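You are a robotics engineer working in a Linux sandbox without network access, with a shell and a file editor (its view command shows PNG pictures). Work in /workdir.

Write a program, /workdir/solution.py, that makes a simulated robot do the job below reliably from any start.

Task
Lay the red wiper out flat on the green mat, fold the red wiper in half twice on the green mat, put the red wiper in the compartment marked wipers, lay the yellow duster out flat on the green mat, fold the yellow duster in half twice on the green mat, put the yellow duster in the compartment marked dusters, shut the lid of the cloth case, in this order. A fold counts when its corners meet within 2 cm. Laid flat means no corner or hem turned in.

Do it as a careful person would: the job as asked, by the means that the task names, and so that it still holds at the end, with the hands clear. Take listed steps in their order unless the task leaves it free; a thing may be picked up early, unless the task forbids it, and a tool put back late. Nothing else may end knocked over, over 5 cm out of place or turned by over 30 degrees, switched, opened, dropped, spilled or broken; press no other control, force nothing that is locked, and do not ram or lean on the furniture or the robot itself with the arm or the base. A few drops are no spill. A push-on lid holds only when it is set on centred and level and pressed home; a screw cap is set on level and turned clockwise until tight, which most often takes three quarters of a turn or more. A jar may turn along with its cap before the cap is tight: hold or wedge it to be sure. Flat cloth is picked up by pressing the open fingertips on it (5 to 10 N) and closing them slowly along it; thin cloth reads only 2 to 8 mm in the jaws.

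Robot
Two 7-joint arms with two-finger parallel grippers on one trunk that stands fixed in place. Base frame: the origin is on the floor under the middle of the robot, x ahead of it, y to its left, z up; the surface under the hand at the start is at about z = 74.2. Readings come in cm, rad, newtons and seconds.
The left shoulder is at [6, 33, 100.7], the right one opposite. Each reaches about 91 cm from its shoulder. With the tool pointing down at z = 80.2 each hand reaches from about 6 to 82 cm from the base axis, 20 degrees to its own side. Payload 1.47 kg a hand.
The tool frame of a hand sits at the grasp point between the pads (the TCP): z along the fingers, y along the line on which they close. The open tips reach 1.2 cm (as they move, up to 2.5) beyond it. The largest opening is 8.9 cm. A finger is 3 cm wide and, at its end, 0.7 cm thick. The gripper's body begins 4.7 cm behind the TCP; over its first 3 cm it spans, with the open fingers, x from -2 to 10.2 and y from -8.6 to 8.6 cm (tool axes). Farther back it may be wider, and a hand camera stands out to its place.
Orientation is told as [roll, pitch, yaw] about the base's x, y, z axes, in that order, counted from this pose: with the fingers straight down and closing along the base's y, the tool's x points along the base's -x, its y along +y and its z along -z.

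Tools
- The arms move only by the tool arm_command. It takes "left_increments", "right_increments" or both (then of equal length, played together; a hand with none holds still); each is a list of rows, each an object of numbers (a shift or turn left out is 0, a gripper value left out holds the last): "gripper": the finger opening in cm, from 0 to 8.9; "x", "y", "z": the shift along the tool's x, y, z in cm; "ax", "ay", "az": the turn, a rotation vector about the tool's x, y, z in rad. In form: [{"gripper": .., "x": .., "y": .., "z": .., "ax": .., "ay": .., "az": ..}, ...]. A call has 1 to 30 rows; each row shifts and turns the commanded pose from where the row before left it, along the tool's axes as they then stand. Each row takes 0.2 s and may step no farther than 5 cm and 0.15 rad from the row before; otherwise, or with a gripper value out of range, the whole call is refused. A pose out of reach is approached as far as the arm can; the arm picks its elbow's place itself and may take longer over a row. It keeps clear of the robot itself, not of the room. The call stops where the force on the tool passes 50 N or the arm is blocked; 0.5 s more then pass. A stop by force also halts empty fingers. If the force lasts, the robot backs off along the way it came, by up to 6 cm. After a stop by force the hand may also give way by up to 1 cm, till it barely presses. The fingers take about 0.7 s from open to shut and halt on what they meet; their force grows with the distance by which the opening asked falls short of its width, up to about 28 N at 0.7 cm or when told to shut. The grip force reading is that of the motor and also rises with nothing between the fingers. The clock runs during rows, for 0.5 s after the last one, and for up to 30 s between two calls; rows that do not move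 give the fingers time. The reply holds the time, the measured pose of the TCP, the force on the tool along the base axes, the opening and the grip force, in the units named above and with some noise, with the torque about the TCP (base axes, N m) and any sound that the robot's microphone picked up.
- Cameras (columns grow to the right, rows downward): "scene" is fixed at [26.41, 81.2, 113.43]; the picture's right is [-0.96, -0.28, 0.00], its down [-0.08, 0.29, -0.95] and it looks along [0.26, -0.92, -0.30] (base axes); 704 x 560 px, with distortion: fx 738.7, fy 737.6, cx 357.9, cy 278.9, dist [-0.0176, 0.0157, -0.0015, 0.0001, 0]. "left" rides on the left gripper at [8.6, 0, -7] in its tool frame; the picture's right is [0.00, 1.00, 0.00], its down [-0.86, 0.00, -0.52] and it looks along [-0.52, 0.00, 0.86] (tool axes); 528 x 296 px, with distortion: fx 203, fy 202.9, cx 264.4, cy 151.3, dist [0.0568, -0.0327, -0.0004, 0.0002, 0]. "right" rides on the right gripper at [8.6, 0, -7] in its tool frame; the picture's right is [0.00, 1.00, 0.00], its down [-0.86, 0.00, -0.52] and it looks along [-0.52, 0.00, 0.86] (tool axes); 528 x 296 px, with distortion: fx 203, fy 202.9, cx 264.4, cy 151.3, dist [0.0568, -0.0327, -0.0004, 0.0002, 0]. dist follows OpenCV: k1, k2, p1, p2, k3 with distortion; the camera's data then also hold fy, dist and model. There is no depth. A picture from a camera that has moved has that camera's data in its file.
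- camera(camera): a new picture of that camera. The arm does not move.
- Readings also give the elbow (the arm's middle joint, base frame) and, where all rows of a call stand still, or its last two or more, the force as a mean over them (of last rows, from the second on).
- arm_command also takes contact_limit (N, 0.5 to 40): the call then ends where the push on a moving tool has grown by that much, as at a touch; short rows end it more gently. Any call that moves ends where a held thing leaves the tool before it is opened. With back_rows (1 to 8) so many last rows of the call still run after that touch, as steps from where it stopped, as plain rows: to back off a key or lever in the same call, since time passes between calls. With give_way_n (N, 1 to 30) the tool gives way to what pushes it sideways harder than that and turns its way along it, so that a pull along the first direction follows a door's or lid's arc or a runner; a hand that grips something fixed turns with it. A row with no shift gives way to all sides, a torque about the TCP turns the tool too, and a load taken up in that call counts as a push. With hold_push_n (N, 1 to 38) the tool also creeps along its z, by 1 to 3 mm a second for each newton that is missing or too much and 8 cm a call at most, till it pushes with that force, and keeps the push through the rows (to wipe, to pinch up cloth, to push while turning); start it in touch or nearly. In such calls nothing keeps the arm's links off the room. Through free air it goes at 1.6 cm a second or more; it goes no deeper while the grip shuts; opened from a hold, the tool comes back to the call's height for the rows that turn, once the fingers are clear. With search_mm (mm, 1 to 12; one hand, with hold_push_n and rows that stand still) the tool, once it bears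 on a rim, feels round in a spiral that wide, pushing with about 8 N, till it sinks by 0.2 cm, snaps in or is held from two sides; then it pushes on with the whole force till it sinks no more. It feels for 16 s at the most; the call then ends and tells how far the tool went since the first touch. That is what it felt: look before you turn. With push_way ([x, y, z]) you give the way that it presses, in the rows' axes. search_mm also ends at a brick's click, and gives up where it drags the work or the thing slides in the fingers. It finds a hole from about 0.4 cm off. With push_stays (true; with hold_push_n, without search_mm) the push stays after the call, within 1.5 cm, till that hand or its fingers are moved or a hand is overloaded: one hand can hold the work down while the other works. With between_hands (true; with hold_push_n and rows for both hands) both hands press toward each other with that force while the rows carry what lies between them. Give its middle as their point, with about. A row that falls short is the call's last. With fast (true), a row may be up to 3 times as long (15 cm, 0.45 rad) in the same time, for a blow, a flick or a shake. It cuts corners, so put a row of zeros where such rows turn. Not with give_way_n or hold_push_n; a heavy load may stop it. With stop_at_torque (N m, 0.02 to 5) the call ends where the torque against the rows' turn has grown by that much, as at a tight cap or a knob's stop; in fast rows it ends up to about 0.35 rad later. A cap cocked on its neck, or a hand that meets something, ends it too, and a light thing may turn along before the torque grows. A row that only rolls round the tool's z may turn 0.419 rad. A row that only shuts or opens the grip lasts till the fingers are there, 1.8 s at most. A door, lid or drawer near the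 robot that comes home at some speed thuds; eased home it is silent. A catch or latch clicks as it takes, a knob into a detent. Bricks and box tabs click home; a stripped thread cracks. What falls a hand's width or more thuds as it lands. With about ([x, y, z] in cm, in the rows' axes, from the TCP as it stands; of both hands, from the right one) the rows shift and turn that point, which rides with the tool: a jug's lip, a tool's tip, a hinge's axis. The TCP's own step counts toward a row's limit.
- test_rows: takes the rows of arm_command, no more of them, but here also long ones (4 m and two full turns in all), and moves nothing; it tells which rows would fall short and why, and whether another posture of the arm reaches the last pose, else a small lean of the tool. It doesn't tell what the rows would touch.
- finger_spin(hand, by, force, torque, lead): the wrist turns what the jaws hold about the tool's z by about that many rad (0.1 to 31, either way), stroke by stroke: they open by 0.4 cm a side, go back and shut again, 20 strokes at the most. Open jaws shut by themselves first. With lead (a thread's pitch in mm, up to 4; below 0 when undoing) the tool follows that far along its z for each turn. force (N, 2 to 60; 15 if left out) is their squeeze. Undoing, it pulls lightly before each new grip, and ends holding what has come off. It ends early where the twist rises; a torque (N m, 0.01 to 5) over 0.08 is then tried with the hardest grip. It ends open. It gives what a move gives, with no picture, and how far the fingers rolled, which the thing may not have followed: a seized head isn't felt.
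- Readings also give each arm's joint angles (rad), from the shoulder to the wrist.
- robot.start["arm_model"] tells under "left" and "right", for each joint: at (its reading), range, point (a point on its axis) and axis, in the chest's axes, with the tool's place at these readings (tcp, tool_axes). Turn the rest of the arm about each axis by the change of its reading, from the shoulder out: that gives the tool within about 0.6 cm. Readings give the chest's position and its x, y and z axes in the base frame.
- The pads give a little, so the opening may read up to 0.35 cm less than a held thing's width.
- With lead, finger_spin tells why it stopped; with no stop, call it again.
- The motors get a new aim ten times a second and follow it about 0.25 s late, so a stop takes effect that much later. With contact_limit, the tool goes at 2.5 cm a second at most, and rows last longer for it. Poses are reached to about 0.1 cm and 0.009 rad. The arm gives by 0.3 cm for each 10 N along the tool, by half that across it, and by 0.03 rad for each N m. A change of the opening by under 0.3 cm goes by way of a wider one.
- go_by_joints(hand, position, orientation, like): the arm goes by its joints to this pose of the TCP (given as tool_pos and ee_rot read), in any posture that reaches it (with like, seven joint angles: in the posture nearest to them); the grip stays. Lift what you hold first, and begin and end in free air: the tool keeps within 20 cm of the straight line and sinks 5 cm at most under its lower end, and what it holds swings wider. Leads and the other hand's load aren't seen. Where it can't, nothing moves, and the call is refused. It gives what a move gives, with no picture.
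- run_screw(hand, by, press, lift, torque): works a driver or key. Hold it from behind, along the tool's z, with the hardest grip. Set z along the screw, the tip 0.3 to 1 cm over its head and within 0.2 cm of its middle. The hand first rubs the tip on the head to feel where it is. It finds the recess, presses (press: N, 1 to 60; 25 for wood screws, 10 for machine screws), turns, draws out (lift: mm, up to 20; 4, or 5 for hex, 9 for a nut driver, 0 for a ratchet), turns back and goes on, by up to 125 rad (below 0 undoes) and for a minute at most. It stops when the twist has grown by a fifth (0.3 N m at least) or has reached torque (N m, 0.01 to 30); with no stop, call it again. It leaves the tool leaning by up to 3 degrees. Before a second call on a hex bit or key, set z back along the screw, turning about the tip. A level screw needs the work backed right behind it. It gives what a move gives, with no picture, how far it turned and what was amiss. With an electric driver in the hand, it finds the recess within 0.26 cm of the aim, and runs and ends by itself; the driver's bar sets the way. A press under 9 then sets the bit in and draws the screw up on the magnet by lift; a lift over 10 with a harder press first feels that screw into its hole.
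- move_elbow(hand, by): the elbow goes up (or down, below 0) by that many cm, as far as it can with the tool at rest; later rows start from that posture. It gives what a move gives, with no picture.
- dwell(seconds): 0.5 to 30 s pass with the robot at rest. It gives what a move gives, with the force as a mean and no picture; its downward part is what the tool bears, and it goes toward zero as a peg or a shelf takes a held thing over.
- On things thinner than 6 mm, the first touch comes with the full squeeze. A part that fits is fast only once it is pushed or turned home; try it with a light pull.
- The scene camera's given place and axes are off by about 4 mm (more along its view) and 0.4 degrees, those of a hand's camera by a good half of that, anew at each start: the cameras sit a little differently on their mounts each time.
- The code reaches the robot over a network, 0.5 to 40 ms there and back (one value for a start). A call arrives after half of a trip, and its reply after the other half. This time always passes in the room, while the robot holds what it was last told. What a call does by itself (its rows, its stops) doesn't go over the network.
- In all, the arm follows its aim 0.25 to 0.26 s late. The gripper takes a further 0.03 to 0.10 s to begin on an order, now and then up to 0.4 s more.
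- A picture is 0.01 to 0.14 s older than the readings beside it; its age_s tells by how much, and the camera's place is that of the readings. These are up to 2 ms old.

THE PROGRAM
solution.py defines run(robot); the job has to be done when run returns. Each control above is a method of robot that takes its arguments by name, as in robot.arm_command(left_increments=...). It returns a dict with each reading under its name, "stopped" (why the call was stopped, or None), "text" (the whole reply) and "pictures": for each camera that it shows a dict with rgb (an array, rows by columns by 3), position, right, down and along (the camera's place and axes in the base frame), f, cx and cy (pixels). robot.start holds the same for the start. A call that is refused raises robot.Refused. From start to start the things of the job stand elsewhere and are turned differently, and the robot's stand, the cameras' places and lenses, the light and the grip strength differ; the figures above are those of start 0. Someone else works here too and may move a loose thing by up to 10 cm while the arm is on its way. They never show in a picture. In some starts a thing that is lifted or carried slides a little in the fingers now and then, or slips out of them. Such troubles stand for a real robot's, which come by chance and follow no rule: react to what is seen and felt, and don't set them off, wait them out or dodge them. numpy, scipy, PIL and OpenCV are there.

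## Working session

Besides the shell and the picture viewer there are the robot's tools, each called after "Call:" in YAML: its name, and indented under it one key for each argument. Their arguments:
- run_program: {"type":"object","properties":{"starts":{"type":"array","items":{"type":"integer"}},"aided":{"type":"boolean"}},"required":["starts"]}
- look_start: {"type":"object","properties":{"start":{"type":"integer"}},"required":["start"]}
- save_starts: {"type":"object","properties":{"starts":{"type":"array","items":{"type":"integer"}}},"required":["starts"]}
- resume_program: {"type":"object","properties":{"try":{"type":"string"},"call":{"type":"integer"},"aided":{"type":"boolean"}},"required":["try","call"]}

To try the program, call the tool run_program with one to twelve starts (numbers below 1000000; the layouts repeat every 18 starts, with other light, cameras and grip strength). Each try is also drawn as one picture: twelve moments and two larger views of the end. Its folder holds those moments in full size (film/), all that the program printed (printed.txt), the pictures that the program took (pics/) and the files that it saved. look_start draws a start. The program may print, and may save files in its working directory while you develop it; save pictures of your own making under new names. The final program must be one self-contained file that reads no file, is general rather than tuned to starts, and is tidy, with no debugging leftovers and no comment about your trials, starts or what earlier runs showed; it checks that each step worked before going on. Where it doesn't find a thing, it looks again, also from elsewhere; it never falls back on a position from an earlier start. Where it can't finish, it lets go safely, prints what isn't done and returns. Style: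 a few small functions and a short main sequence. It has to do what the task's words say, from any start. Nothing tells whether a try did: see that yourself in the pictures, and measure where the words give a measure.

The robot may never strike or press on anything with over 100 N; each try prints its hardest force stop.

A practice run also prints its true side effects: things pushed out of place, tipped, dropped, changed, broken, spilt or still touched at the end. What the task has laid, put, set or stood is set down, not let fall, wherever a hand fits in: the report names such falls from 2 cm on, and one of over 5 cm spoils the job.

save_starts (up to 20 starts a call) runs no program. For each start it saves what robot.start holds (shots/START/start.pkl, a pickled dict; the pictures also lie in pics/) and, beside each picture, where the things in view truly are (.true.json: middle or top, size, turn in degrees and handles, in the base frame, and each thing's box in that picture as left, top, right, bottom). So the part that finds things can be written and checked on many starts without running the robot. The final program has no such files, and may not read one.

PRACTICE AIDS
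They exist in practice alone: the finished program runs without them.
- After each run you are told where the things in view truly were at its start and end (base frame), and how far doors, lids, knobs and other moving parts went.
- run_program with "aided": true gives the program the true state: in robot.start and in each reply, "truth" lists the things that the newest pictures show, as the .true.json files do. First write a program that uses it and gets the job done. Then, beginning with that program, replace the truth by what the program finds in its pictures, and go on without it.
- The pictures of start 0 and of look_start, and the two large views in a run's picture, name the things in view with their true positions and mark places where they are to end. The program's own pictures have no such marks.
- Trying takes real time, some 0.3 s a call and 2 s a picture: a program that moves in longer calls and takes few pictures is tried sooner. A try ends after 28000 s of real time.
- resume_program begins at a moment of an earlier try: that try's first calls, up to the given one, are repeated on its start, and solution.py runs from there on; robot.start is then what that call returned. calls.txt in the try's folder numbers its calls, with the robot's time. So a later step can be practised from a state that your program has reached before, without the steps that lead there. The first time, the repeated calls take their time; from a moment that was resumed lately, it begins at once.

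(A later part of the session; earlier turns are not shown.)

View /workdir/dev/m.png

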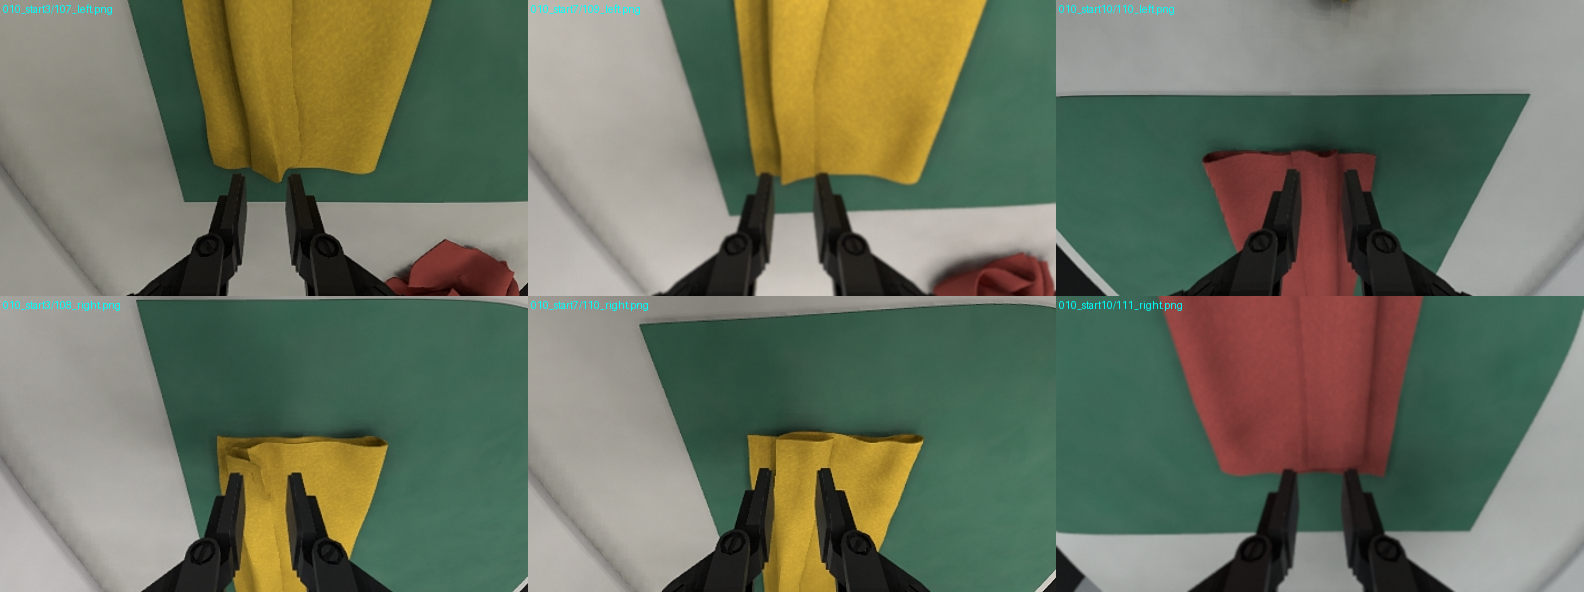

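```bash
cd /workdir && ls dev && wc -l dev/*.py && cat dev/b.sh dev/sum.sh
```

```text
b.sh
base.py
dbg.py
e1.py
e2.py
e3.py
e4.py
e5.py
e6.py
e7.py
e8.py
e9.py
kin.py
last.py
load.py
m.png
m1.png
mont.py
p1_core.py
p2_case.py
p3_cloth.py
setup.py
sheet.py
sheet0.png
sheet1.png
sheet2.png
sum.sh
t2.py
t3.py
t_case.py
tops.py
truths.py
v0.py
v1.py
zoom.py
   61 dev/base.py
   23 dev/dbg.py
   19 dev/e1.py
   23 dev/e2.py
   37 dev/e3.py
   47 dev/e4.py
   21 dev/e5.py
   60 dev/e6.py
   81 dev/e7.py
   77 dev/e8.py
  132 dev/e9.py
   16 dev/kin.py
   13 dev/last.py
   11 dev/load.py
   15 dev/mont.py
  216 dev/p1_core.py
  111 dev/p2_case.py
  227 dev/p3_cloth.py
   18 dev/setup.py
   10 dev/sheet.py
    7 dev/t2.py
    9 dev/t3.py
   10 dev/t_case.py
   18 dev/tops.py
   10 dev/truths.py
   23 dev/v0.py
   12 dev/v1.py
   11 dev/zoom.py
 1318 total
#!/bin/bash
cd /workdir; cat dev/p1_core.py dev/p2_case.py dev/p3_cloth.py dev/dbg.py "$@" > solution.py; python3 -c "import ast;ast.parse(open('solution.py').read())"
#!/bin/bash
r=$1; shift
for s in "$@"; do echo "== $s: $(grep -v '^#\|grip\|^case' runs/${r}_start$s/log.txt | sed -e 's/outline \([0-9]*\).*/O\1/' -e 's/side \([0-9.]*\) \([0-9.]*\).*/S\1,\2/' -e 's/kink.*/K/' -e 's/laid True//' -e 's/  span.*//' -e 's/frame . [0-9.]* trail.held//' | tr -d ',' | tr '\n' ' ' | tr -s ' ')"; done
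```

```bash
cd /workdir && cat dev/p1_core.py dev/p2_case.py
```

```text
from collections import namedtuple

import cv2
import numpy as np
from scipy.ndimage import gaussian_filter1d, minimum_filter1d
from scipy.optimize import minimize
from scipy.spatial.transform import Rotation
from scipy.stats import theilslopes

HANDS = ("left", "right")
SHOULDER = {"left": np.array([6.0, 33.0, 100.7]), "right": np.array([6.0, -33.0, 100.7])}
LEAST_TURN = {"left": -0.2, "right": 0.3}   # where each wrist's full circle begins, from the arm's own direction
TOOL_DOWN = np.diag([-1.0, 1.0, -1.0])
TABLE = 74.2          # height of the work surface
TIP = 2.5             # the shut fingertips reach this far beyond the TCP
CLEAR = TABLE + 34    # TCP height that clears the open lid
CELL = 0.2            # size of a cell of the table maps
ORIGIN = np.array([10.0, -95.0])
MAP_SHAPE = (500, 880)

Corner = namedtuple("Corner", "point inward angle")
Grasp = namedtuple("Grasp", "pose side")   # side: the sign of the tool's y that points out of the cloth


class Trouble(Exception):
    """A step could not be done."""


# ---------------------------------------------------------------- geometry

def unit(v):
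    return np.asarray(v, float) / max(np.linalg.norm(v), 1e-9)


def cross(a, b):
    return a[..., 0] * b[..., 1] - a[..., 1] * b[..., 0]


def way(angle):
    return np.array([np.cos(angle), np.sin(angle)])


def bearing(v):
    return float(np.arctan2(v[1], v[0]))


def wrapped(angle):
    return (angle + np.pi) % (2 * np.pi) - np.pi


def pose(xy, z, heading, lean=(0.0, 0.0)):
    """A hand's pose: the TCP, the way its camera faces, and the way (and angle) its fingers lean."""
    return np.array([xy[0], xy[1], z, heading, lean[0], lean[1]], float)


def axes(p):
    return (Rotation.from_rotvec([p[5], -p[4], 0]) * Rotation.from_euler("z", p[3])).as_matrix() @ TOOL_DOWN


def outward(hand, xy):
    return unit(np.asarray(xy)[:2] - SHOULDER[hand][:2])


def turnable(hand, xy, heading):
    """The same heading, counted so that it lies within the wrist's range."""
    least = bearing(outward(hand, xy)) + LEAST_TURN[hand]
    return least + (heading - least) % (2 * np.pi)


def stretch(hand, p):
    """Distance from the shoulder to the wrist; the arm spans 64.8 cm."""
    along, to_shoulder = axes(p)[:, 2], SHOULDER[hand] - p[:3]
    wrist = p[:3] - 24.7 * along + 7.6 * unit(to_shoulder - along * (to_shoulder @ along))
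    return np.linalg.norm(wrist - SHOULDER[hand])


def within_reach(hand, p, limit=62.5):
    """The pose, leaning away from the shoulder as little as the arm's length demands."""
    p = p.copy()
    for _ in range(40):
        if stretch(hand, p) <= limit:
            break
        p[4:] += 0.025 * outward(hand, p)
    return p


# ---------------------------------------------------------------- seeing

def to_cells(xy):
    return (np.asarray(xy) - ORIGIN) / CELL


def from_cells(cells):
    return np.asarray(cells) * CELL + ORIGIN


class View:
    """One picture, sorted into colours, with the geometry of its camera."""

    def __init__(self, picture):
        self.camera = picture
        rgb = cv2.GaussianBlur(np.asarray(picture["rgb"], np.float32), (3, 3), 0.6) + 4
        self.rgb = rgb
        warm, cool = np.log(rgb[..., 0] / rgb[..., 1]), np.log(rgb[..., 2] / rgb[..., 1])
        pale = (np.hypot(warm, cool) < 0.22) & (rgb.min(-1) > 110)
        if pale.sum() > 2000:
            warm, cool = warm - np.median(warm[pale]), cool - np.median(cool[pale])
        self.colour = {"red": (warm > 0.27) & (cool > -0.45) & (warm > -1.2 * cool),
                       "yellow": (cool < -0.6) & (warm > -0.25) & (warm < 0.5),
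                       "green": (warm < -0.25) & (cool > -0.5) & (cool < -0.03),
                       "blue": (cool - warm > 0.18) & (cool > 0) & (warm < 0) & (rgb[..., 0] < 105),
                       "pale": (np.hypot(warm, cool) < 0.15) & (rgb.min(-1) > 80)}
        fingers = (rgb.max(-1) < 95) & (np.hypot(warm, cool) < 0.13)
        fingers = cv2.morphologyEx(fingers.astype(np.uint8), cv2.MORPH_OPEN, np.ones((5, 5)))
        _, parts = cv2.connectedComponents(fingers)
        fingers = np.isin(parts, parts[-3][parts[-3] > 0])
        self.clear = cv2.dilate(fingers.astype(np.uint8), np.ones((9, 9))) == 0

    def pixels(self, points):
        """Where points show in the picture, and whether the lens takes them in at all."""
        c = self.camera
        d = np.asarray(points, np.float32) - np.float32(c["position"])
        depth = np.maximum(d @ np.float32(c["along"]), 0.01)
        x, y = d @ np.float32(c["right"]) / depth, d @ np.float32(c["down"]) / depth
        k1, k2, p1, p2, k3 = map(float, c["dist"])
        r2 = np.minimum(x * x + y * y, 2.4)
        bend = 1 + r2 * (k1 + r2 * (k2 + r2 * k3))
        u = c["f"] * (x * bend + 2 * p1 * x * y + p2 * (r2 + 2 * x * x)) + c["cx"]
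        v = c["fy"] * (y * bend + p1 * (r2 + 2 * y * y) + 2 * p2 * x * y) + c["cy"]
        return np.stack([u, v], -1).astype(np.float32), r2 < 2.4

    def sample(self, image, points):
        """An image of this camera, read off at a grid of points in the room."""
        uv, seen = self.pixels(points)
        uv[~seen] = -9
        return cv2.remap(np.float32(image), uv, None, cv2.INTER_LINEAR)

    def from_above(self, image, z=TABLE):
        """An image of this camera, laid on the level plane at height z as a table map."""
        return self.sample(image, np.dstack([from_cells(np.moveaxis(np.indices(MAP_SHAPE), 0, -1)), np.full(MAP_SHAPE, z)]))


def largest_patch(mask):
    count, parts, stats, _ = cv2.connectedComponentsWithStats(mask.astype(np.uint8))
    return parts == 1 + np.argmax(stats[1:, cv2.CC_STAT_AREA]) if count > 1 else mask


# ---------------------------------------------------------------- moving

class Rig:
    """The two arms, moved through poses given in the base frame."""

    def __init__(self, robot):
        self.robot = robot
        self.state = robot.start

    def where(self, hand):
        place = np.array(self.state[hand + "_tool_pos"], float)
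        frame = Rotation.from_euler("xyz", self.state[hand + "_ee_rot"]).as_matrix() @ TOOL_DOWN
        lean = unit(frame[:2, 2]) * np.arccos(np.clip(-frame[2, 2], -1, 1))
        upright = Rotation.from_rotvec([-lean[1], lean[0], 0]).as_matrix() @ frame
        roll = self.state[hand + "_joint angles"][6] * (1 if hand == "left" else -1)
        rough = bearing(outward(hand, place)) + np.pi + roll
        return pose(place, place[2], rough + wrapped(bearing(-upright[:2, 0]) - rough), lean)

    def opening(self, hand):
        return self.state[hand + "_gripper_width"]

    def command(self, rows, **options):
        self.state = self.robot.arm_command(**{h + "_increments": r for h, r in rows.items()}, **options)
        return self.state["stopped"]

    def move(self, paths, speed=23.0, grip=None, **options):
        """Moves the hands together through their lists of poses; tells whether they arrived."""
        knots = {h: np.vstack([self.where(h), path]) for h, path in paths.items()}
        legs = np.abs(np.diff(np.stack(list(knots.values())), axis=1))
        beats = np.maximum(np.linalg.norm(legs[..., :3], axis=-1) / (0.2 * speed),
                           (legs[..., 3] + np.linalg.norm(legs[..., 4:], axis=-1)) / 0.145).max(0)
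        clock = np.concatenate([[0], np.cumsum(np.maximum(np.ceil(beats - 1e-6), 1))])
        rows = {}
        for hand, knot in knots.items():
            track = np.stack([np.interp(np.arange(clock[-1] + 1), clock, k) for k in knot.T], 1)
            rows[hand] = [row_between(a, b, grip) for a, b in zip(track, track[1:])]
        for first in range(0, int(clock[-1]), 30):
            if self.command({h: r[first:first + 30] for h, r in rows.items()}, **options):
                return False
        return all(np.linalg.norm(self.where(h)[:3] - k[-1, :3]) < 1.2
                   and abs(self.where(h)[3] - k[-1, 3]) < 0.2 for h, k in knots.items())

    def grip(self, hands, opening, **options):
        self.command({h: [{"gripper": opening}] for h in hands}, **options)

    def travel(self, goals, height=CLEAR, grip=None):
        """Moves empty hands up to a height, across, and down to their goals."""
        paths = {}
        for hand, goal in goals.items():
            here, there = self.where(hand), goal.copy()
            here[2], there[2] = max(here[2], height), max(goal[2], height)
            paths[hand] = [within_reach(hand, here), within_reach(hand, there), goal]
        return self.move(paths, grip=grip)

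    def look(self, hand):
        return View(self.robot.camera(camera=hand)["pictures"][hand])

    def look_down(self, hand, xy, distance, heading=np.pi, height=CLEAR):
        """Brings the hand's camera over a spot of the table and takes a picture."""
        goal = pose(xy + 5.7 * way(heading), TABLE + distance - 9.5, turnable(hand, xy, heading), -0.35 * way(heading))
        self.travel({hand: within_reach(hand, goal)}, height, grip=8.9)
        return self.look(hand)


def row_between(a, b, grip):
    frame = axes(a)
    step = [*(frame.T @ (b[:3] - a[:3])), *Rotation.from_matrix(frame.T @ axes(b)).as_rotvec()]
    row = dict(zip(("x", "y", "z", "ax", "ay", "az"), map(float, step)))
    return row if grip is None else {**row, "gripper": grip}


# ---------------------------------------------------------------- the case

CASE_HALF = np.array([9.7, 19.2])   # half its depth (front to hinge) and half its length
CASE_HEIGHT = 4.5
HINGE = np.array([9.9, 4.7])        # from the middle of the foot: backward, up
LID = 20.4
LID_OPEN = np.radians(110)


def on_case(case, points):
    """Points (toward the hinge, along it, up) of a case at (x, y, turn), in the base frame."""
    points = np.asarray(points, float)
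    back, side = way(case[2]), way(case[2] + np.pi / 2)
    return np.concatenate([case[:2] + points[..., :1] * back + points[..., 1:2] * side,
                           TABLE - 0.1 + points[..., 2:]], -1)


def on_lid(angle, out, side):
    return np.array([HINGE[0] - out * np.cos(angle), side, HINGE[1] + out * np.sin(angle)])


def case_faces(angle):
    """The outlines of the case's foot, walls and lid, in its own frame."""
    ring = np.array([[-1, -1], [-1, 1], [1, 1], [1, -1]]) * CASE_HALF
    faces = [[[*p, 0] for p in ring]]
    faces += [[[*a, 0], [*b, 0], [*b, CASE_HEIGHT], [*a, CASE_HEIGHT]] for a, b in zip(ring, np.roll(ring, 1, 0))]
    faces += [[on_lid(angle, out, side * CASE_HALF[1]) for out, side in ((0, -1), (0, 1), (LID, 1), (LID, -1))]]
    faces = np.array(faces, float)
    share = np.linspace(0, 1, 6, endpoint=False)[:, None]
    return (faces[:, :, None] * (1 - share) + np.roll(faces, -1, 1)[:, :, None] * share).reshape(len(faces), -1, 3)


def case_evidence(view):
    """+1 where the picture shows the case or what lies in it, -1 where it shows something else."""
    blue = cv2.morphologyEx(view.colour["blue"].astype(np.uint8), cv2.MORPH_OPEN, np.ones((3, 3)))
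    outlines, _ = cv2.findContours(blue, cv2.RETR_EXTERNAL, cv2.CHAIN_APPROX_SIMPLE)
    solid = cv2.drawContours(np.zeros_like(blue), outlines, -1, 1, -1) > 0
    other = view.colour["pale"] | view.colour["green"]
    return (np.where(solid, 1, np.where(other, -1, 0)) * view.clear).astype(np.float32)


def case_match(case, views, evidence, angle=LID_OPEN):
    """How well a case standing there agrees with the pictures; 1 at best."""
    faces = on_case(case, case_faces(angle))
    agreed = total = 0.0
    for view, signs in zip(views, evidence):
        drawn = np.zeros(signs.shape, np.uint8)
        for outline in view.pixels(faces)[0]:
            cv2.fillPoly(drawn, [np.int32(np.clip(outline, -2000, 2000) * 16)], 255, cv2.LINE_AA, 4)
        agreed += cv2.sumElems(drawn * signs)[0] / 255
        total += cv2.sumElems(drawn * np.abs(signs))[0] / 255
    return agreed, total


def rough_cases(views, evidence):
    """The few best places for the case, from a coarse search of the whole table."""
    body = [[a, b, 2.0] for a in (-8, 0, 8) for b in (-17, -8, 0, 8, 17)]
    lid = [on_lid(LID_OPEN, out, b) for out in (9, 18) for b in (-17, -8, 0, 8, 17)]
    spots = np.array(body + lid)
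    maps = {z: sum(v.from_above(e, TABLE + z) for v, e in zip(views, evidence)) for z in set(spots[:, 2])}
    places = np.stack(np.meshgrid(np.arange(34, 86, 1.5), np.arange(-70, 30, 1.5)), -1).reshape(-1, 2)
    found = []
    for turn in np.radians(np.arange(0, 360, 10)):
        offsets = on_case(np.array([0, 0, turn]), spots)[:, :2]
        score = sum(maps[z][tuple(np.int32(to_cells(places + d)).T)] for d, z in zip(offsets, spots[:, 2]))
        found.append((score.max(), np.array([*places[score.argmax()], turn])))
    return [case for _, case in sorted(found, key=lambda f: -f[0])[:5]]


def fit_case(views, guess=None):
    """The case's (x, y, turn), and the share of its outline's area that the pictures bear out."""
    evidence = [case_evidence(v) for v in views]
    guesses = rough_cases(views, evidence) if guess is None else [guess]
    case = max(guesses, key=lambda c: case_match(c, views, evidence)[0])
    for size in (3.0, 0.8):
        simplex = case + np.vstack([np.zeros(3), np.diag([size, size, size / 20])])
        case = minimize(lambda c: -case_match(c, views, evidence)[0], case, method="Nelder-Mead",
                        options={"initial_simplex": simplex, "xatol": 0.03, "fatol": 5}).x
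    agreed, total = case_match(case, views, evidence)
    return case, agreed / max(total, 3000)


def find_mat(views):
    """The middle and the half sizes of the green mat."""
    green = sum(v.from_above(v.colour["green"]) for v in views) > 0.6
    green = cv2.morphologyEx(green.astype(np.uint8), cv2.MORPH_OPEN, np.ones((7, 7)))
    points = from_cells(np.argwhere(green))
    if len(points) * CELL ** 2 < 300:
        return None
    low, high = np.percentile(points, 0.1, axis=0), np.percentile(points, 99.9, axis=0)
    return (low + high) / 2, (high - low) / 2


def carry_case(rig, case, goal, by_way_of):
    """Lifts the case a little by its divider, turns it over a free spot and sets it down at the goal."""
    spots = [c[:2] + 2.0 * way(c[2]) for c in (case, goal)]
    first, last = (turnable("right", spot, c[2]) for spot, c in zip(spots, (case, goal)))
    low, high = TABLE + 4.4, TABLE + 5.7
    path = [within_reach("right", p, 63.5) for p in (
        pose(spots[0], TABLE + 10, first), pose(spots[0], low, first), pose(spots[0], high, first),
        pose(by_way_of, high, first), pose(by_way_of, high, last), pose(spots[1], high, last),
        pose(spots[1], low - 0.2, last), pose(spots[1], TABLE + 12, last))]
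    rig.travel({"right": path[0]}, grip=2.6)
    rig.move({"right": path[1:2]}, speed=10)
    rig.grip(["right"], 0)
    rig.move({"right": path[2:6]}, speed=15)
    rig.move({"right": path[6:7]}, speed=4)
    rig.grip(["right"], 2.0)
    rig.move({"right": path[7:]})
```

```bash
cd /workdir && cat dev/p3_cloth.py dev/dbg.py dev/setup.py
```

```text
# ---------------------------------------------------------------- cloth: seeing

SIDE = 29.7


class Outline:
    """The outline of a cloth on the table, seen from above."""

    STEP = 0.25

    def __init__(self, view, colour, least_y):
        cover = view.from_above(view.colour[colour], TABLE + 0.3) > 0.5
        cover[:, :int(to_cells([0, least_y])[1])] = False
        self.cover = largest_patch(cv2.morphologyEx(cover.astype(np.uint8), cv2.MORPH_OPEN, np.ones((3, 3))) > 0)
        self.area = self.cover.sum() * CELL ** 2
        self.whole = False
        if self.area < 40:
            return
        hidden = view.from_above(view.clear, TABLE + 0.3) < 0.5
        self.whole = not (hidden & (cv2.dilate(self.cover.astype(np.uint8), np.ones((3, 3))) > 0)).any()
        edge = max(cv2.findContours(self.cover.astype(np.uint8), cv2.RETR_EXTERNAL, cv2.CHAIN_APPROX_NONE)[0], key=len)
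        edge = gaussian_filter1d(from_cells(edge[:, 0, ::-1]), 1.0, axis=0, mode="wrap")
        run = np.concatenate([[0], np.cumsum(np.linalg.norm(np.diff(edge, axis=0), axis=1))])
        self.edge = np.stack([np.interp(np.arange(0, run[-1], self.STEP), run, e) for e in edge.T], 1)
        self.middle = from_cells(np.argwhere(self.cover).mean(0))

    def corners(self, arm=4.0, widest=2.65):
        """The places where the outline juts out: (point, direction into the cloth, angle)."""
        k = int(arm / self.STEP)
        before, after = np.roll(self.edge, k, 0) - self.edge, np.roll(self.edge, -k, 0) - self.edge
        sense = np.sign(cross(self.edge, np.roll(self.edge, -1, 0)).sum())
        angle = np.arctan2(sense * cross(after, before), (after * before).sum(1)) % (2 * np.pi)
        sharpest = (angle == minimum_filter1d(angle, k + 1, mode="wrap")) & (angle < widest)
        return [Corner(self.edge[i], way(bearing(after[i]) + sense * angle[i] / 2), angle[i]) for i in np.flatnonzero(sharpest)]

    def straying(self, a, b):
        """How far the cloth stands out beyond the line from a to b, and how far its edge falls short of it."""
        along = unit(b - a)
        out = cross(along, self.edge - a) * -np.sign(cross(along, self.middle - a))
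        slot = np.int32(((self.edge - a) @ along) // 2)
        short = [-out[slot == s].max() for s in range(int(np.linalg.norm(b - a) // 2)) if (slot == s).any()]
        return out.max(), np.mean(np.maximum(short, 0))

    def box(self):
        """The corners of the smallest rectangle round the cloth."""
        return np.array(cv2.boxPoints(cv2.minAreaRect(np.float32(self.edge))), float)

    def frame(self):
        """Where the corners would be if the middle parts of the four sides ran on straight."""
        box, lines = self.box(), []
        for a, b in zip(box, np.roll(box, -1, 0)):
            share, off = (self.edge - a) @ (b - a) / ((b - a) @ (b - a)), np.abs(cross(unit(b - a), self.edge - a))
            near = self.edge[(abs(share - 0.5) < 0.3) & (off < 4)]
            fit = cv2.fitLine(np.float32(near if len(near) > 5 else [a, b]), cv2.DIST_HUBER, 0, 0.01, 0.01).ravel()
            lines.append((fit[2:], fit[:2]))
        return np.array([p + u * cross(q - p, v) / cross(u, v) for (p, u), (q, v) in zip(lines, np.roll(lines, 1, 0))], float)

    def covers(self, points):
        return self.cover[tuple(np.moveaxis(np.int32(np.clip(to_cells(points) + 0.5, 0, np.array(MAP_SHAPE) - 1)), -1, 0))]

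    def seat(self, tip, inward, opening):
        """The spot nearest to a tip where both open fingertips, closing inward, stand on the cloth."""
        turn = np.array([inward, [-inward[1], inward[0]]])
        spots = tip + np.stack(np.meshgrid(np.arange(0, 8, 0.2), np.arange(-5, 5, 0.2)), -1).reshape(-1, 2) @ turn
        sole = np.array([[opening / 2 + out, side] for out in (0.4, 1.2) for side in np.linspace(-1.5, 1.5, 7)])
        shares = [self.covers(spots[:, None] + sign * sole @ turn).mean(1) for sign in (1, -1)]
        return spots[np.argmin(np.linalg.norm(spots - tip, axis=1) + 50 * np.maximum(0.8 - np.minimum(*shares), 0))]

    def sides(self):
        return np.sort(np.linalg.norm(np.diff(self.box()[:3], axis=0), axis=1))


def corners_ahead(views, colour, origin, ahead, height):
    """The two corners of the cloth that lies on the mat ahead of a point, left one first; None if not seen."""
    across = np.array([-ahead[1], ahead[0]])
    s, t = np.arange(0, 20, 0.1), np.arange(-22, 22, 0.1)
    points = np.dstack([origin + s[:, None, None] * ahead + t[:, None] * across, np.full((len(s), len(t)), TABLE + height)])
    cover = largest_patch(np.any([v.sample(v.colour[colour], points) > 0.5 for v in views], 0))
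    if cover.sum() < 2000:
        return None
    front = np.where(cover, s[:, None], 0).max(0)
    level = np.median(front[front > 0])
    band = cover[(s > level - 3.5) & (s < level - 1.5)].mean(0) > 0.5
    if level < 3 or band.sum() < 80:
        return None
    ends = t[band][[-1, 0]]
    inner = (t > ends[1] + 1.5) & (t < ends[0] - 1.5)
    line = theilslopes(front[inner][::4], t[inner][::4], method="joint")
    return origin + (line[1] + line[0] * ends)[:, None] * ahead + ends[:, None] * across


# ---------------------------------------------------------------- cloth: handling

PINCH_Z = TABLE + TIP + 0.3
PINCH = 4.0


def clearance(left, right):
    """The gap between the two arms with their hands and cameras, seen from above."""
    share = np.linspace(0, 1, 25)[:, None]
    parts = []
    for hand, p in zip(HANDS, (left, right)):
        arm = SHOULDER[hand][:2] + share * (p[:2] - SHOULDER[hand][:2])
        body = p[:2] + np.array([[-9, 0], [-5, 0], [0, 5], [0, -5]]) @ [way(p[3]), way(p[3] + np.pi / 2)]
        parts.append((np.vstack([arm, body]), np.r_[np.full(len(arm), 6.0), np.full(len(body), 3.5)]))
    (a, ra), (b, rb) = parts
    return (np.linalg.norm(a[:, None] - b, axis=-1) - ra[:, None] - rb).min()


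def grasps(hand, xy, inward):
    """The poses in which a hand can pinch at a spot with its jaws along a direction."""
    found = []
    for turn in (np.pi / 2, -np.pi / 2):
        p = pose(xy, PINCH_Z, turnable(hand, xy, bearing(inward) + turn))
        if ease(hand, p) < 2.8 and 22 < stretch(hand, p) < 65.5:
            found.append(Grasp(p, np.sign(turn)))
    return found


def ease(hand, p):
    """How far the wrist is from the middle of its range."""
    return abs(p[3] - bearing(outward(hand, p)) - np.pi)


def best_pair(lefts, rights):
    """The most comfortable pair of grasps for the two hands, and its cost."""
    pairs = [(max(0, 6 - gap) ** 2 / 8 + 0.15 * (ease("left", a.pose) + ease("right", b.pose)), {"left": a, "right": b})
             for a in lefts for b in rights for gap in [clearance(a.pose, b.pose)] if gap > 1.5 and a.pose[1] > b.pose[1] - 12]
    return min(pairs, key=lambda p: p[0], default=(np.inf, None))


def tips(opening):
    """How far the fingertips reach beyond the TCP."""
    return 5.5 * np.cos(np.arcsin(opening / 11 - 0.149)) - 3.0


def stroke(rig, grasps, first, last, force, pinned=1.0):
    """Moves the outer fingertips along the cloth, pressing, while the inner ones stay where they are."""
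    widths = np.linspace(first, last, int(abs(last - first) / 0.4) + 1)
    rows = {h: [{}, {}] + [{"gripper": float(b), "y": float(pinned * g.side * (b - a) / 2), "z": float(tips(a) - tips(b))}
                           for a, b in zip(widths, widths[1:])] for h, g in grasps.items()}
    rig.command(rows, hold_push_n=force)


def rise(rig, hands, by, **options):
    return rig.move({h: [within_reach(h, rig.where(h) + [0, 0, by, 0, 0, 0], 63.8)] for h in hands}, **options)


def pinch(rig, grasps, opening=PINCH, force=7.0, height=TABLE + 14):
    """Presses the open fingertips on the cloth and shuts them; tells whether every hand holds cloth."""
    goals = {h: within_reach(h, g.pose, 63.8) for h, g in grasps.items()}
    if not rig.travel({h: p + [0, 0, 6, 0, 0, 0] for h, p in goals.items()}, height, grip=opening):
        log('travel short')
        return False
    rig.move({h: [p] for h, p in goals.items()}, speed=15)
    stroke(rig, grasps, opening, 0, force)
    rise(rig, grasps, 2.5, speed=5, grip=0)
    log('  grip', [(rig.opening(h), rig.state[h + '_grip_force']) for h in goals])
    return holding(rig, goals)


def holding(rig, hands):
    return all(0.1 < rig.opening(h) < 2.5 for h in hands)


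def let_go(rig, hands, opening=PINCH):
    rig.grip(hands, opening)
    rise(rig, hands, 8)


def smooth_off(rig, grasps, opening=PINCH + 2.0, force=4.0):
    """Opens the fingers while they press on the cloth, which draws the pinched ridge flat again."""
    stroke(rig, grasps, 0.2, opening, force)
    rise(rig, grasps, 8)


def carry(rig, paths, speed=20.0, **options):
    """Moves hands that hold cloth; tells whether they arrived and still hold it."""
    paths = {h: [within_reach(h, p) for p in path] for h, path in paths.items()}
    return rig.move(paths, speed, grip=0, **options) and holding(rig, paths)


def drag_out(rig, hand, end, direction, heading, length=40.0):
    """Lifts the held cloth till it hangs free and draws it out over the table, up to the end point."""
    here, top, low = rig.where(hand), TABLE + TIP + length, TABLE + TIP + 1.5
    start = end - (length - 2) * direction
    path = [pose(here, TABLE + 28, here[3]), pose(start, top, heading)]
    path += [pose(start + (end - start) * s, top + (low - top) * s, heading) for s in (0.25, 0.5, 0.75, 1)]
    return carry(rig, {hand: path})


def draw(rig, base, ahead, stages, speed=18.0):
    """Moves the hands along a direction through (distance from their base poses, height of the fingertips)."""
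    return carry(rig, {h: [pose(p[:2] + d * ahead, TABLE + TIP + z, p[3]) for d, z in stages] for h, p in base.items()}, speed)


def set_down(rig, grasps, base, ahead, layers=0.0):
    """Lands the held hem with its lip swept forward, and strokes it flat."""
    if not draw(rig, base, ahead, [(BACK, 2.3 + layers), (0, 0.25 + layers)], speed=5):
        return False
    smooth_off(rig, grasps)
    return True


def lay_out(rig, grasps, centre, sense, most):
    """Lifts the cloth by both hands, pulls it taut and lays it down round a centre, drawing it along x."""
    here = {h: rig.where(h) for h in HANDS}
    gap = (here["left"] - here["right"])[:2]
    first, span, turn = here["right"][:2] + gap / 2, np.linalg.norm(gap), wrapped(np.pi / 2 - bearing(gap))
    ahead = np.array([sense, 0.0])

    def both(stages):
        return {h: [pose(xy + side * width / 2 * way(bearing(gap) + turn * s), TABLE + TIP + z,
                         np.clip(here[h][3] + turn * s, *(bearing(outward(h, xy + [0, side * width / 2])) + np.pi + np.array([-2.8, 2.8]))))
                    for xy, z, s, width in stages] for h, side in zip(HANDS, (1, -1))}

    start = centre - 19 * ahead
    up = [(first, 14, 0, span)] + [(first + (start - first) * s, 14 + 18 * min(1, 2 * s), s, span) for s in (0.33, 0.67, 1)]
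    if not carry(rig, both(up)):
        return False
    carry(rig, both([(start, 32, 1, max(span, most))]), speed=2.5, contact_limit=2.5)
    taut = np.linalg.norm((rig.where("left") - rig.where("right"))[:3])
    log('  span', span, '->', taut)
    base = {h: p[0] for h, p in both([(centre + 9.5 * ahead, 0, 1, taut - 0.5)]).items()}
    return draw(rig, base, ahead, [(-27, 25.5), (-17, 16.5), (-7, 8), (BACK, 2.3)]) and set_down(rig, grasps, base, ahead)


import os, time, pickle
START = int(os.getcwd().split('start')[-1].split('_')[0]) if 'start' in os.getcwd() else -1
def log(*a):
    with open('log.txt', 'a') as f:
        print(*[np.round(x, 2).tolist() if isinstance(x, (np.ndarray, float, np.floating)) else x for x in a], file=f)
class Spy:
    def __init__(self, robot):
        self.r = robot; self.start = robot.start; self.Refused = robot.Refused; self.n = 0; self.truth = {}; self.note(robot.start); self.t0=time.time()
    def note(self, r):
        for t in r.get('truth') or []: self.truth[t['name']] = t
    def __getattr__(self, name):
        def call(**kw):
            r = getattr(self.r, name)(**kw); self.n += 1; self.note(r)
            if name == 'camera':
                import glob
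                log(f'#{self.n} pic', sorted(glob.glob('pics/*.png'))[-1:])
            elif 'time_s' in r:
                hs = [h for h in HANDS if h + '_increments' in kw or kw.get('hand') == h] or HANDS
                log(f"#{self.n} t={r['time_s']} real={time.time()-self.t0:.0f}", *[f"{h[0]}:{r[h+'_tool_pos']} f={r[h+'_ft_force']} w={r[h+'_gripper_width']} j7={r[h+'_joint angles'][6]}" for h in hs], str(r['stopped'] or '')[:110], *[l for l in r['text'].split('\n') if 'sound' in l or 'short' in l or 'heard' in l])
            return r
        return call
def rest(hand, mat):
    xy = np.array([min(mat[0] - 8, 40), (mat[1] + 40 if hand == 'left' else min(mat[1] - 38, -48))])
    return pose(xy, CLEAR + 2, turnable(hand, xy, np.pi))

def setup(robot):
    robot = Spy(robot); rig = Rig(robot)
    views = [View(robot.start['pictures'][h]) for h in HANDS]
    rig.travel({'left': rest('left', [50, 0])})
    for y in (-5, -35):
        views.append(rig.look_down('right', np.array([64., y]), 54))
    case, q = fit_case(views)
    mat, half = find_mat(views)
    log('case', case, q, 'mat', mat, half)
    park = np.array([*(mat + [-2, -47]), -np.pi/2])
    carry_case(rig, case, park, mat + [0, -35])
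    rig.travel({'right': rest('right', mat)})
    return robot, rig, mat
```

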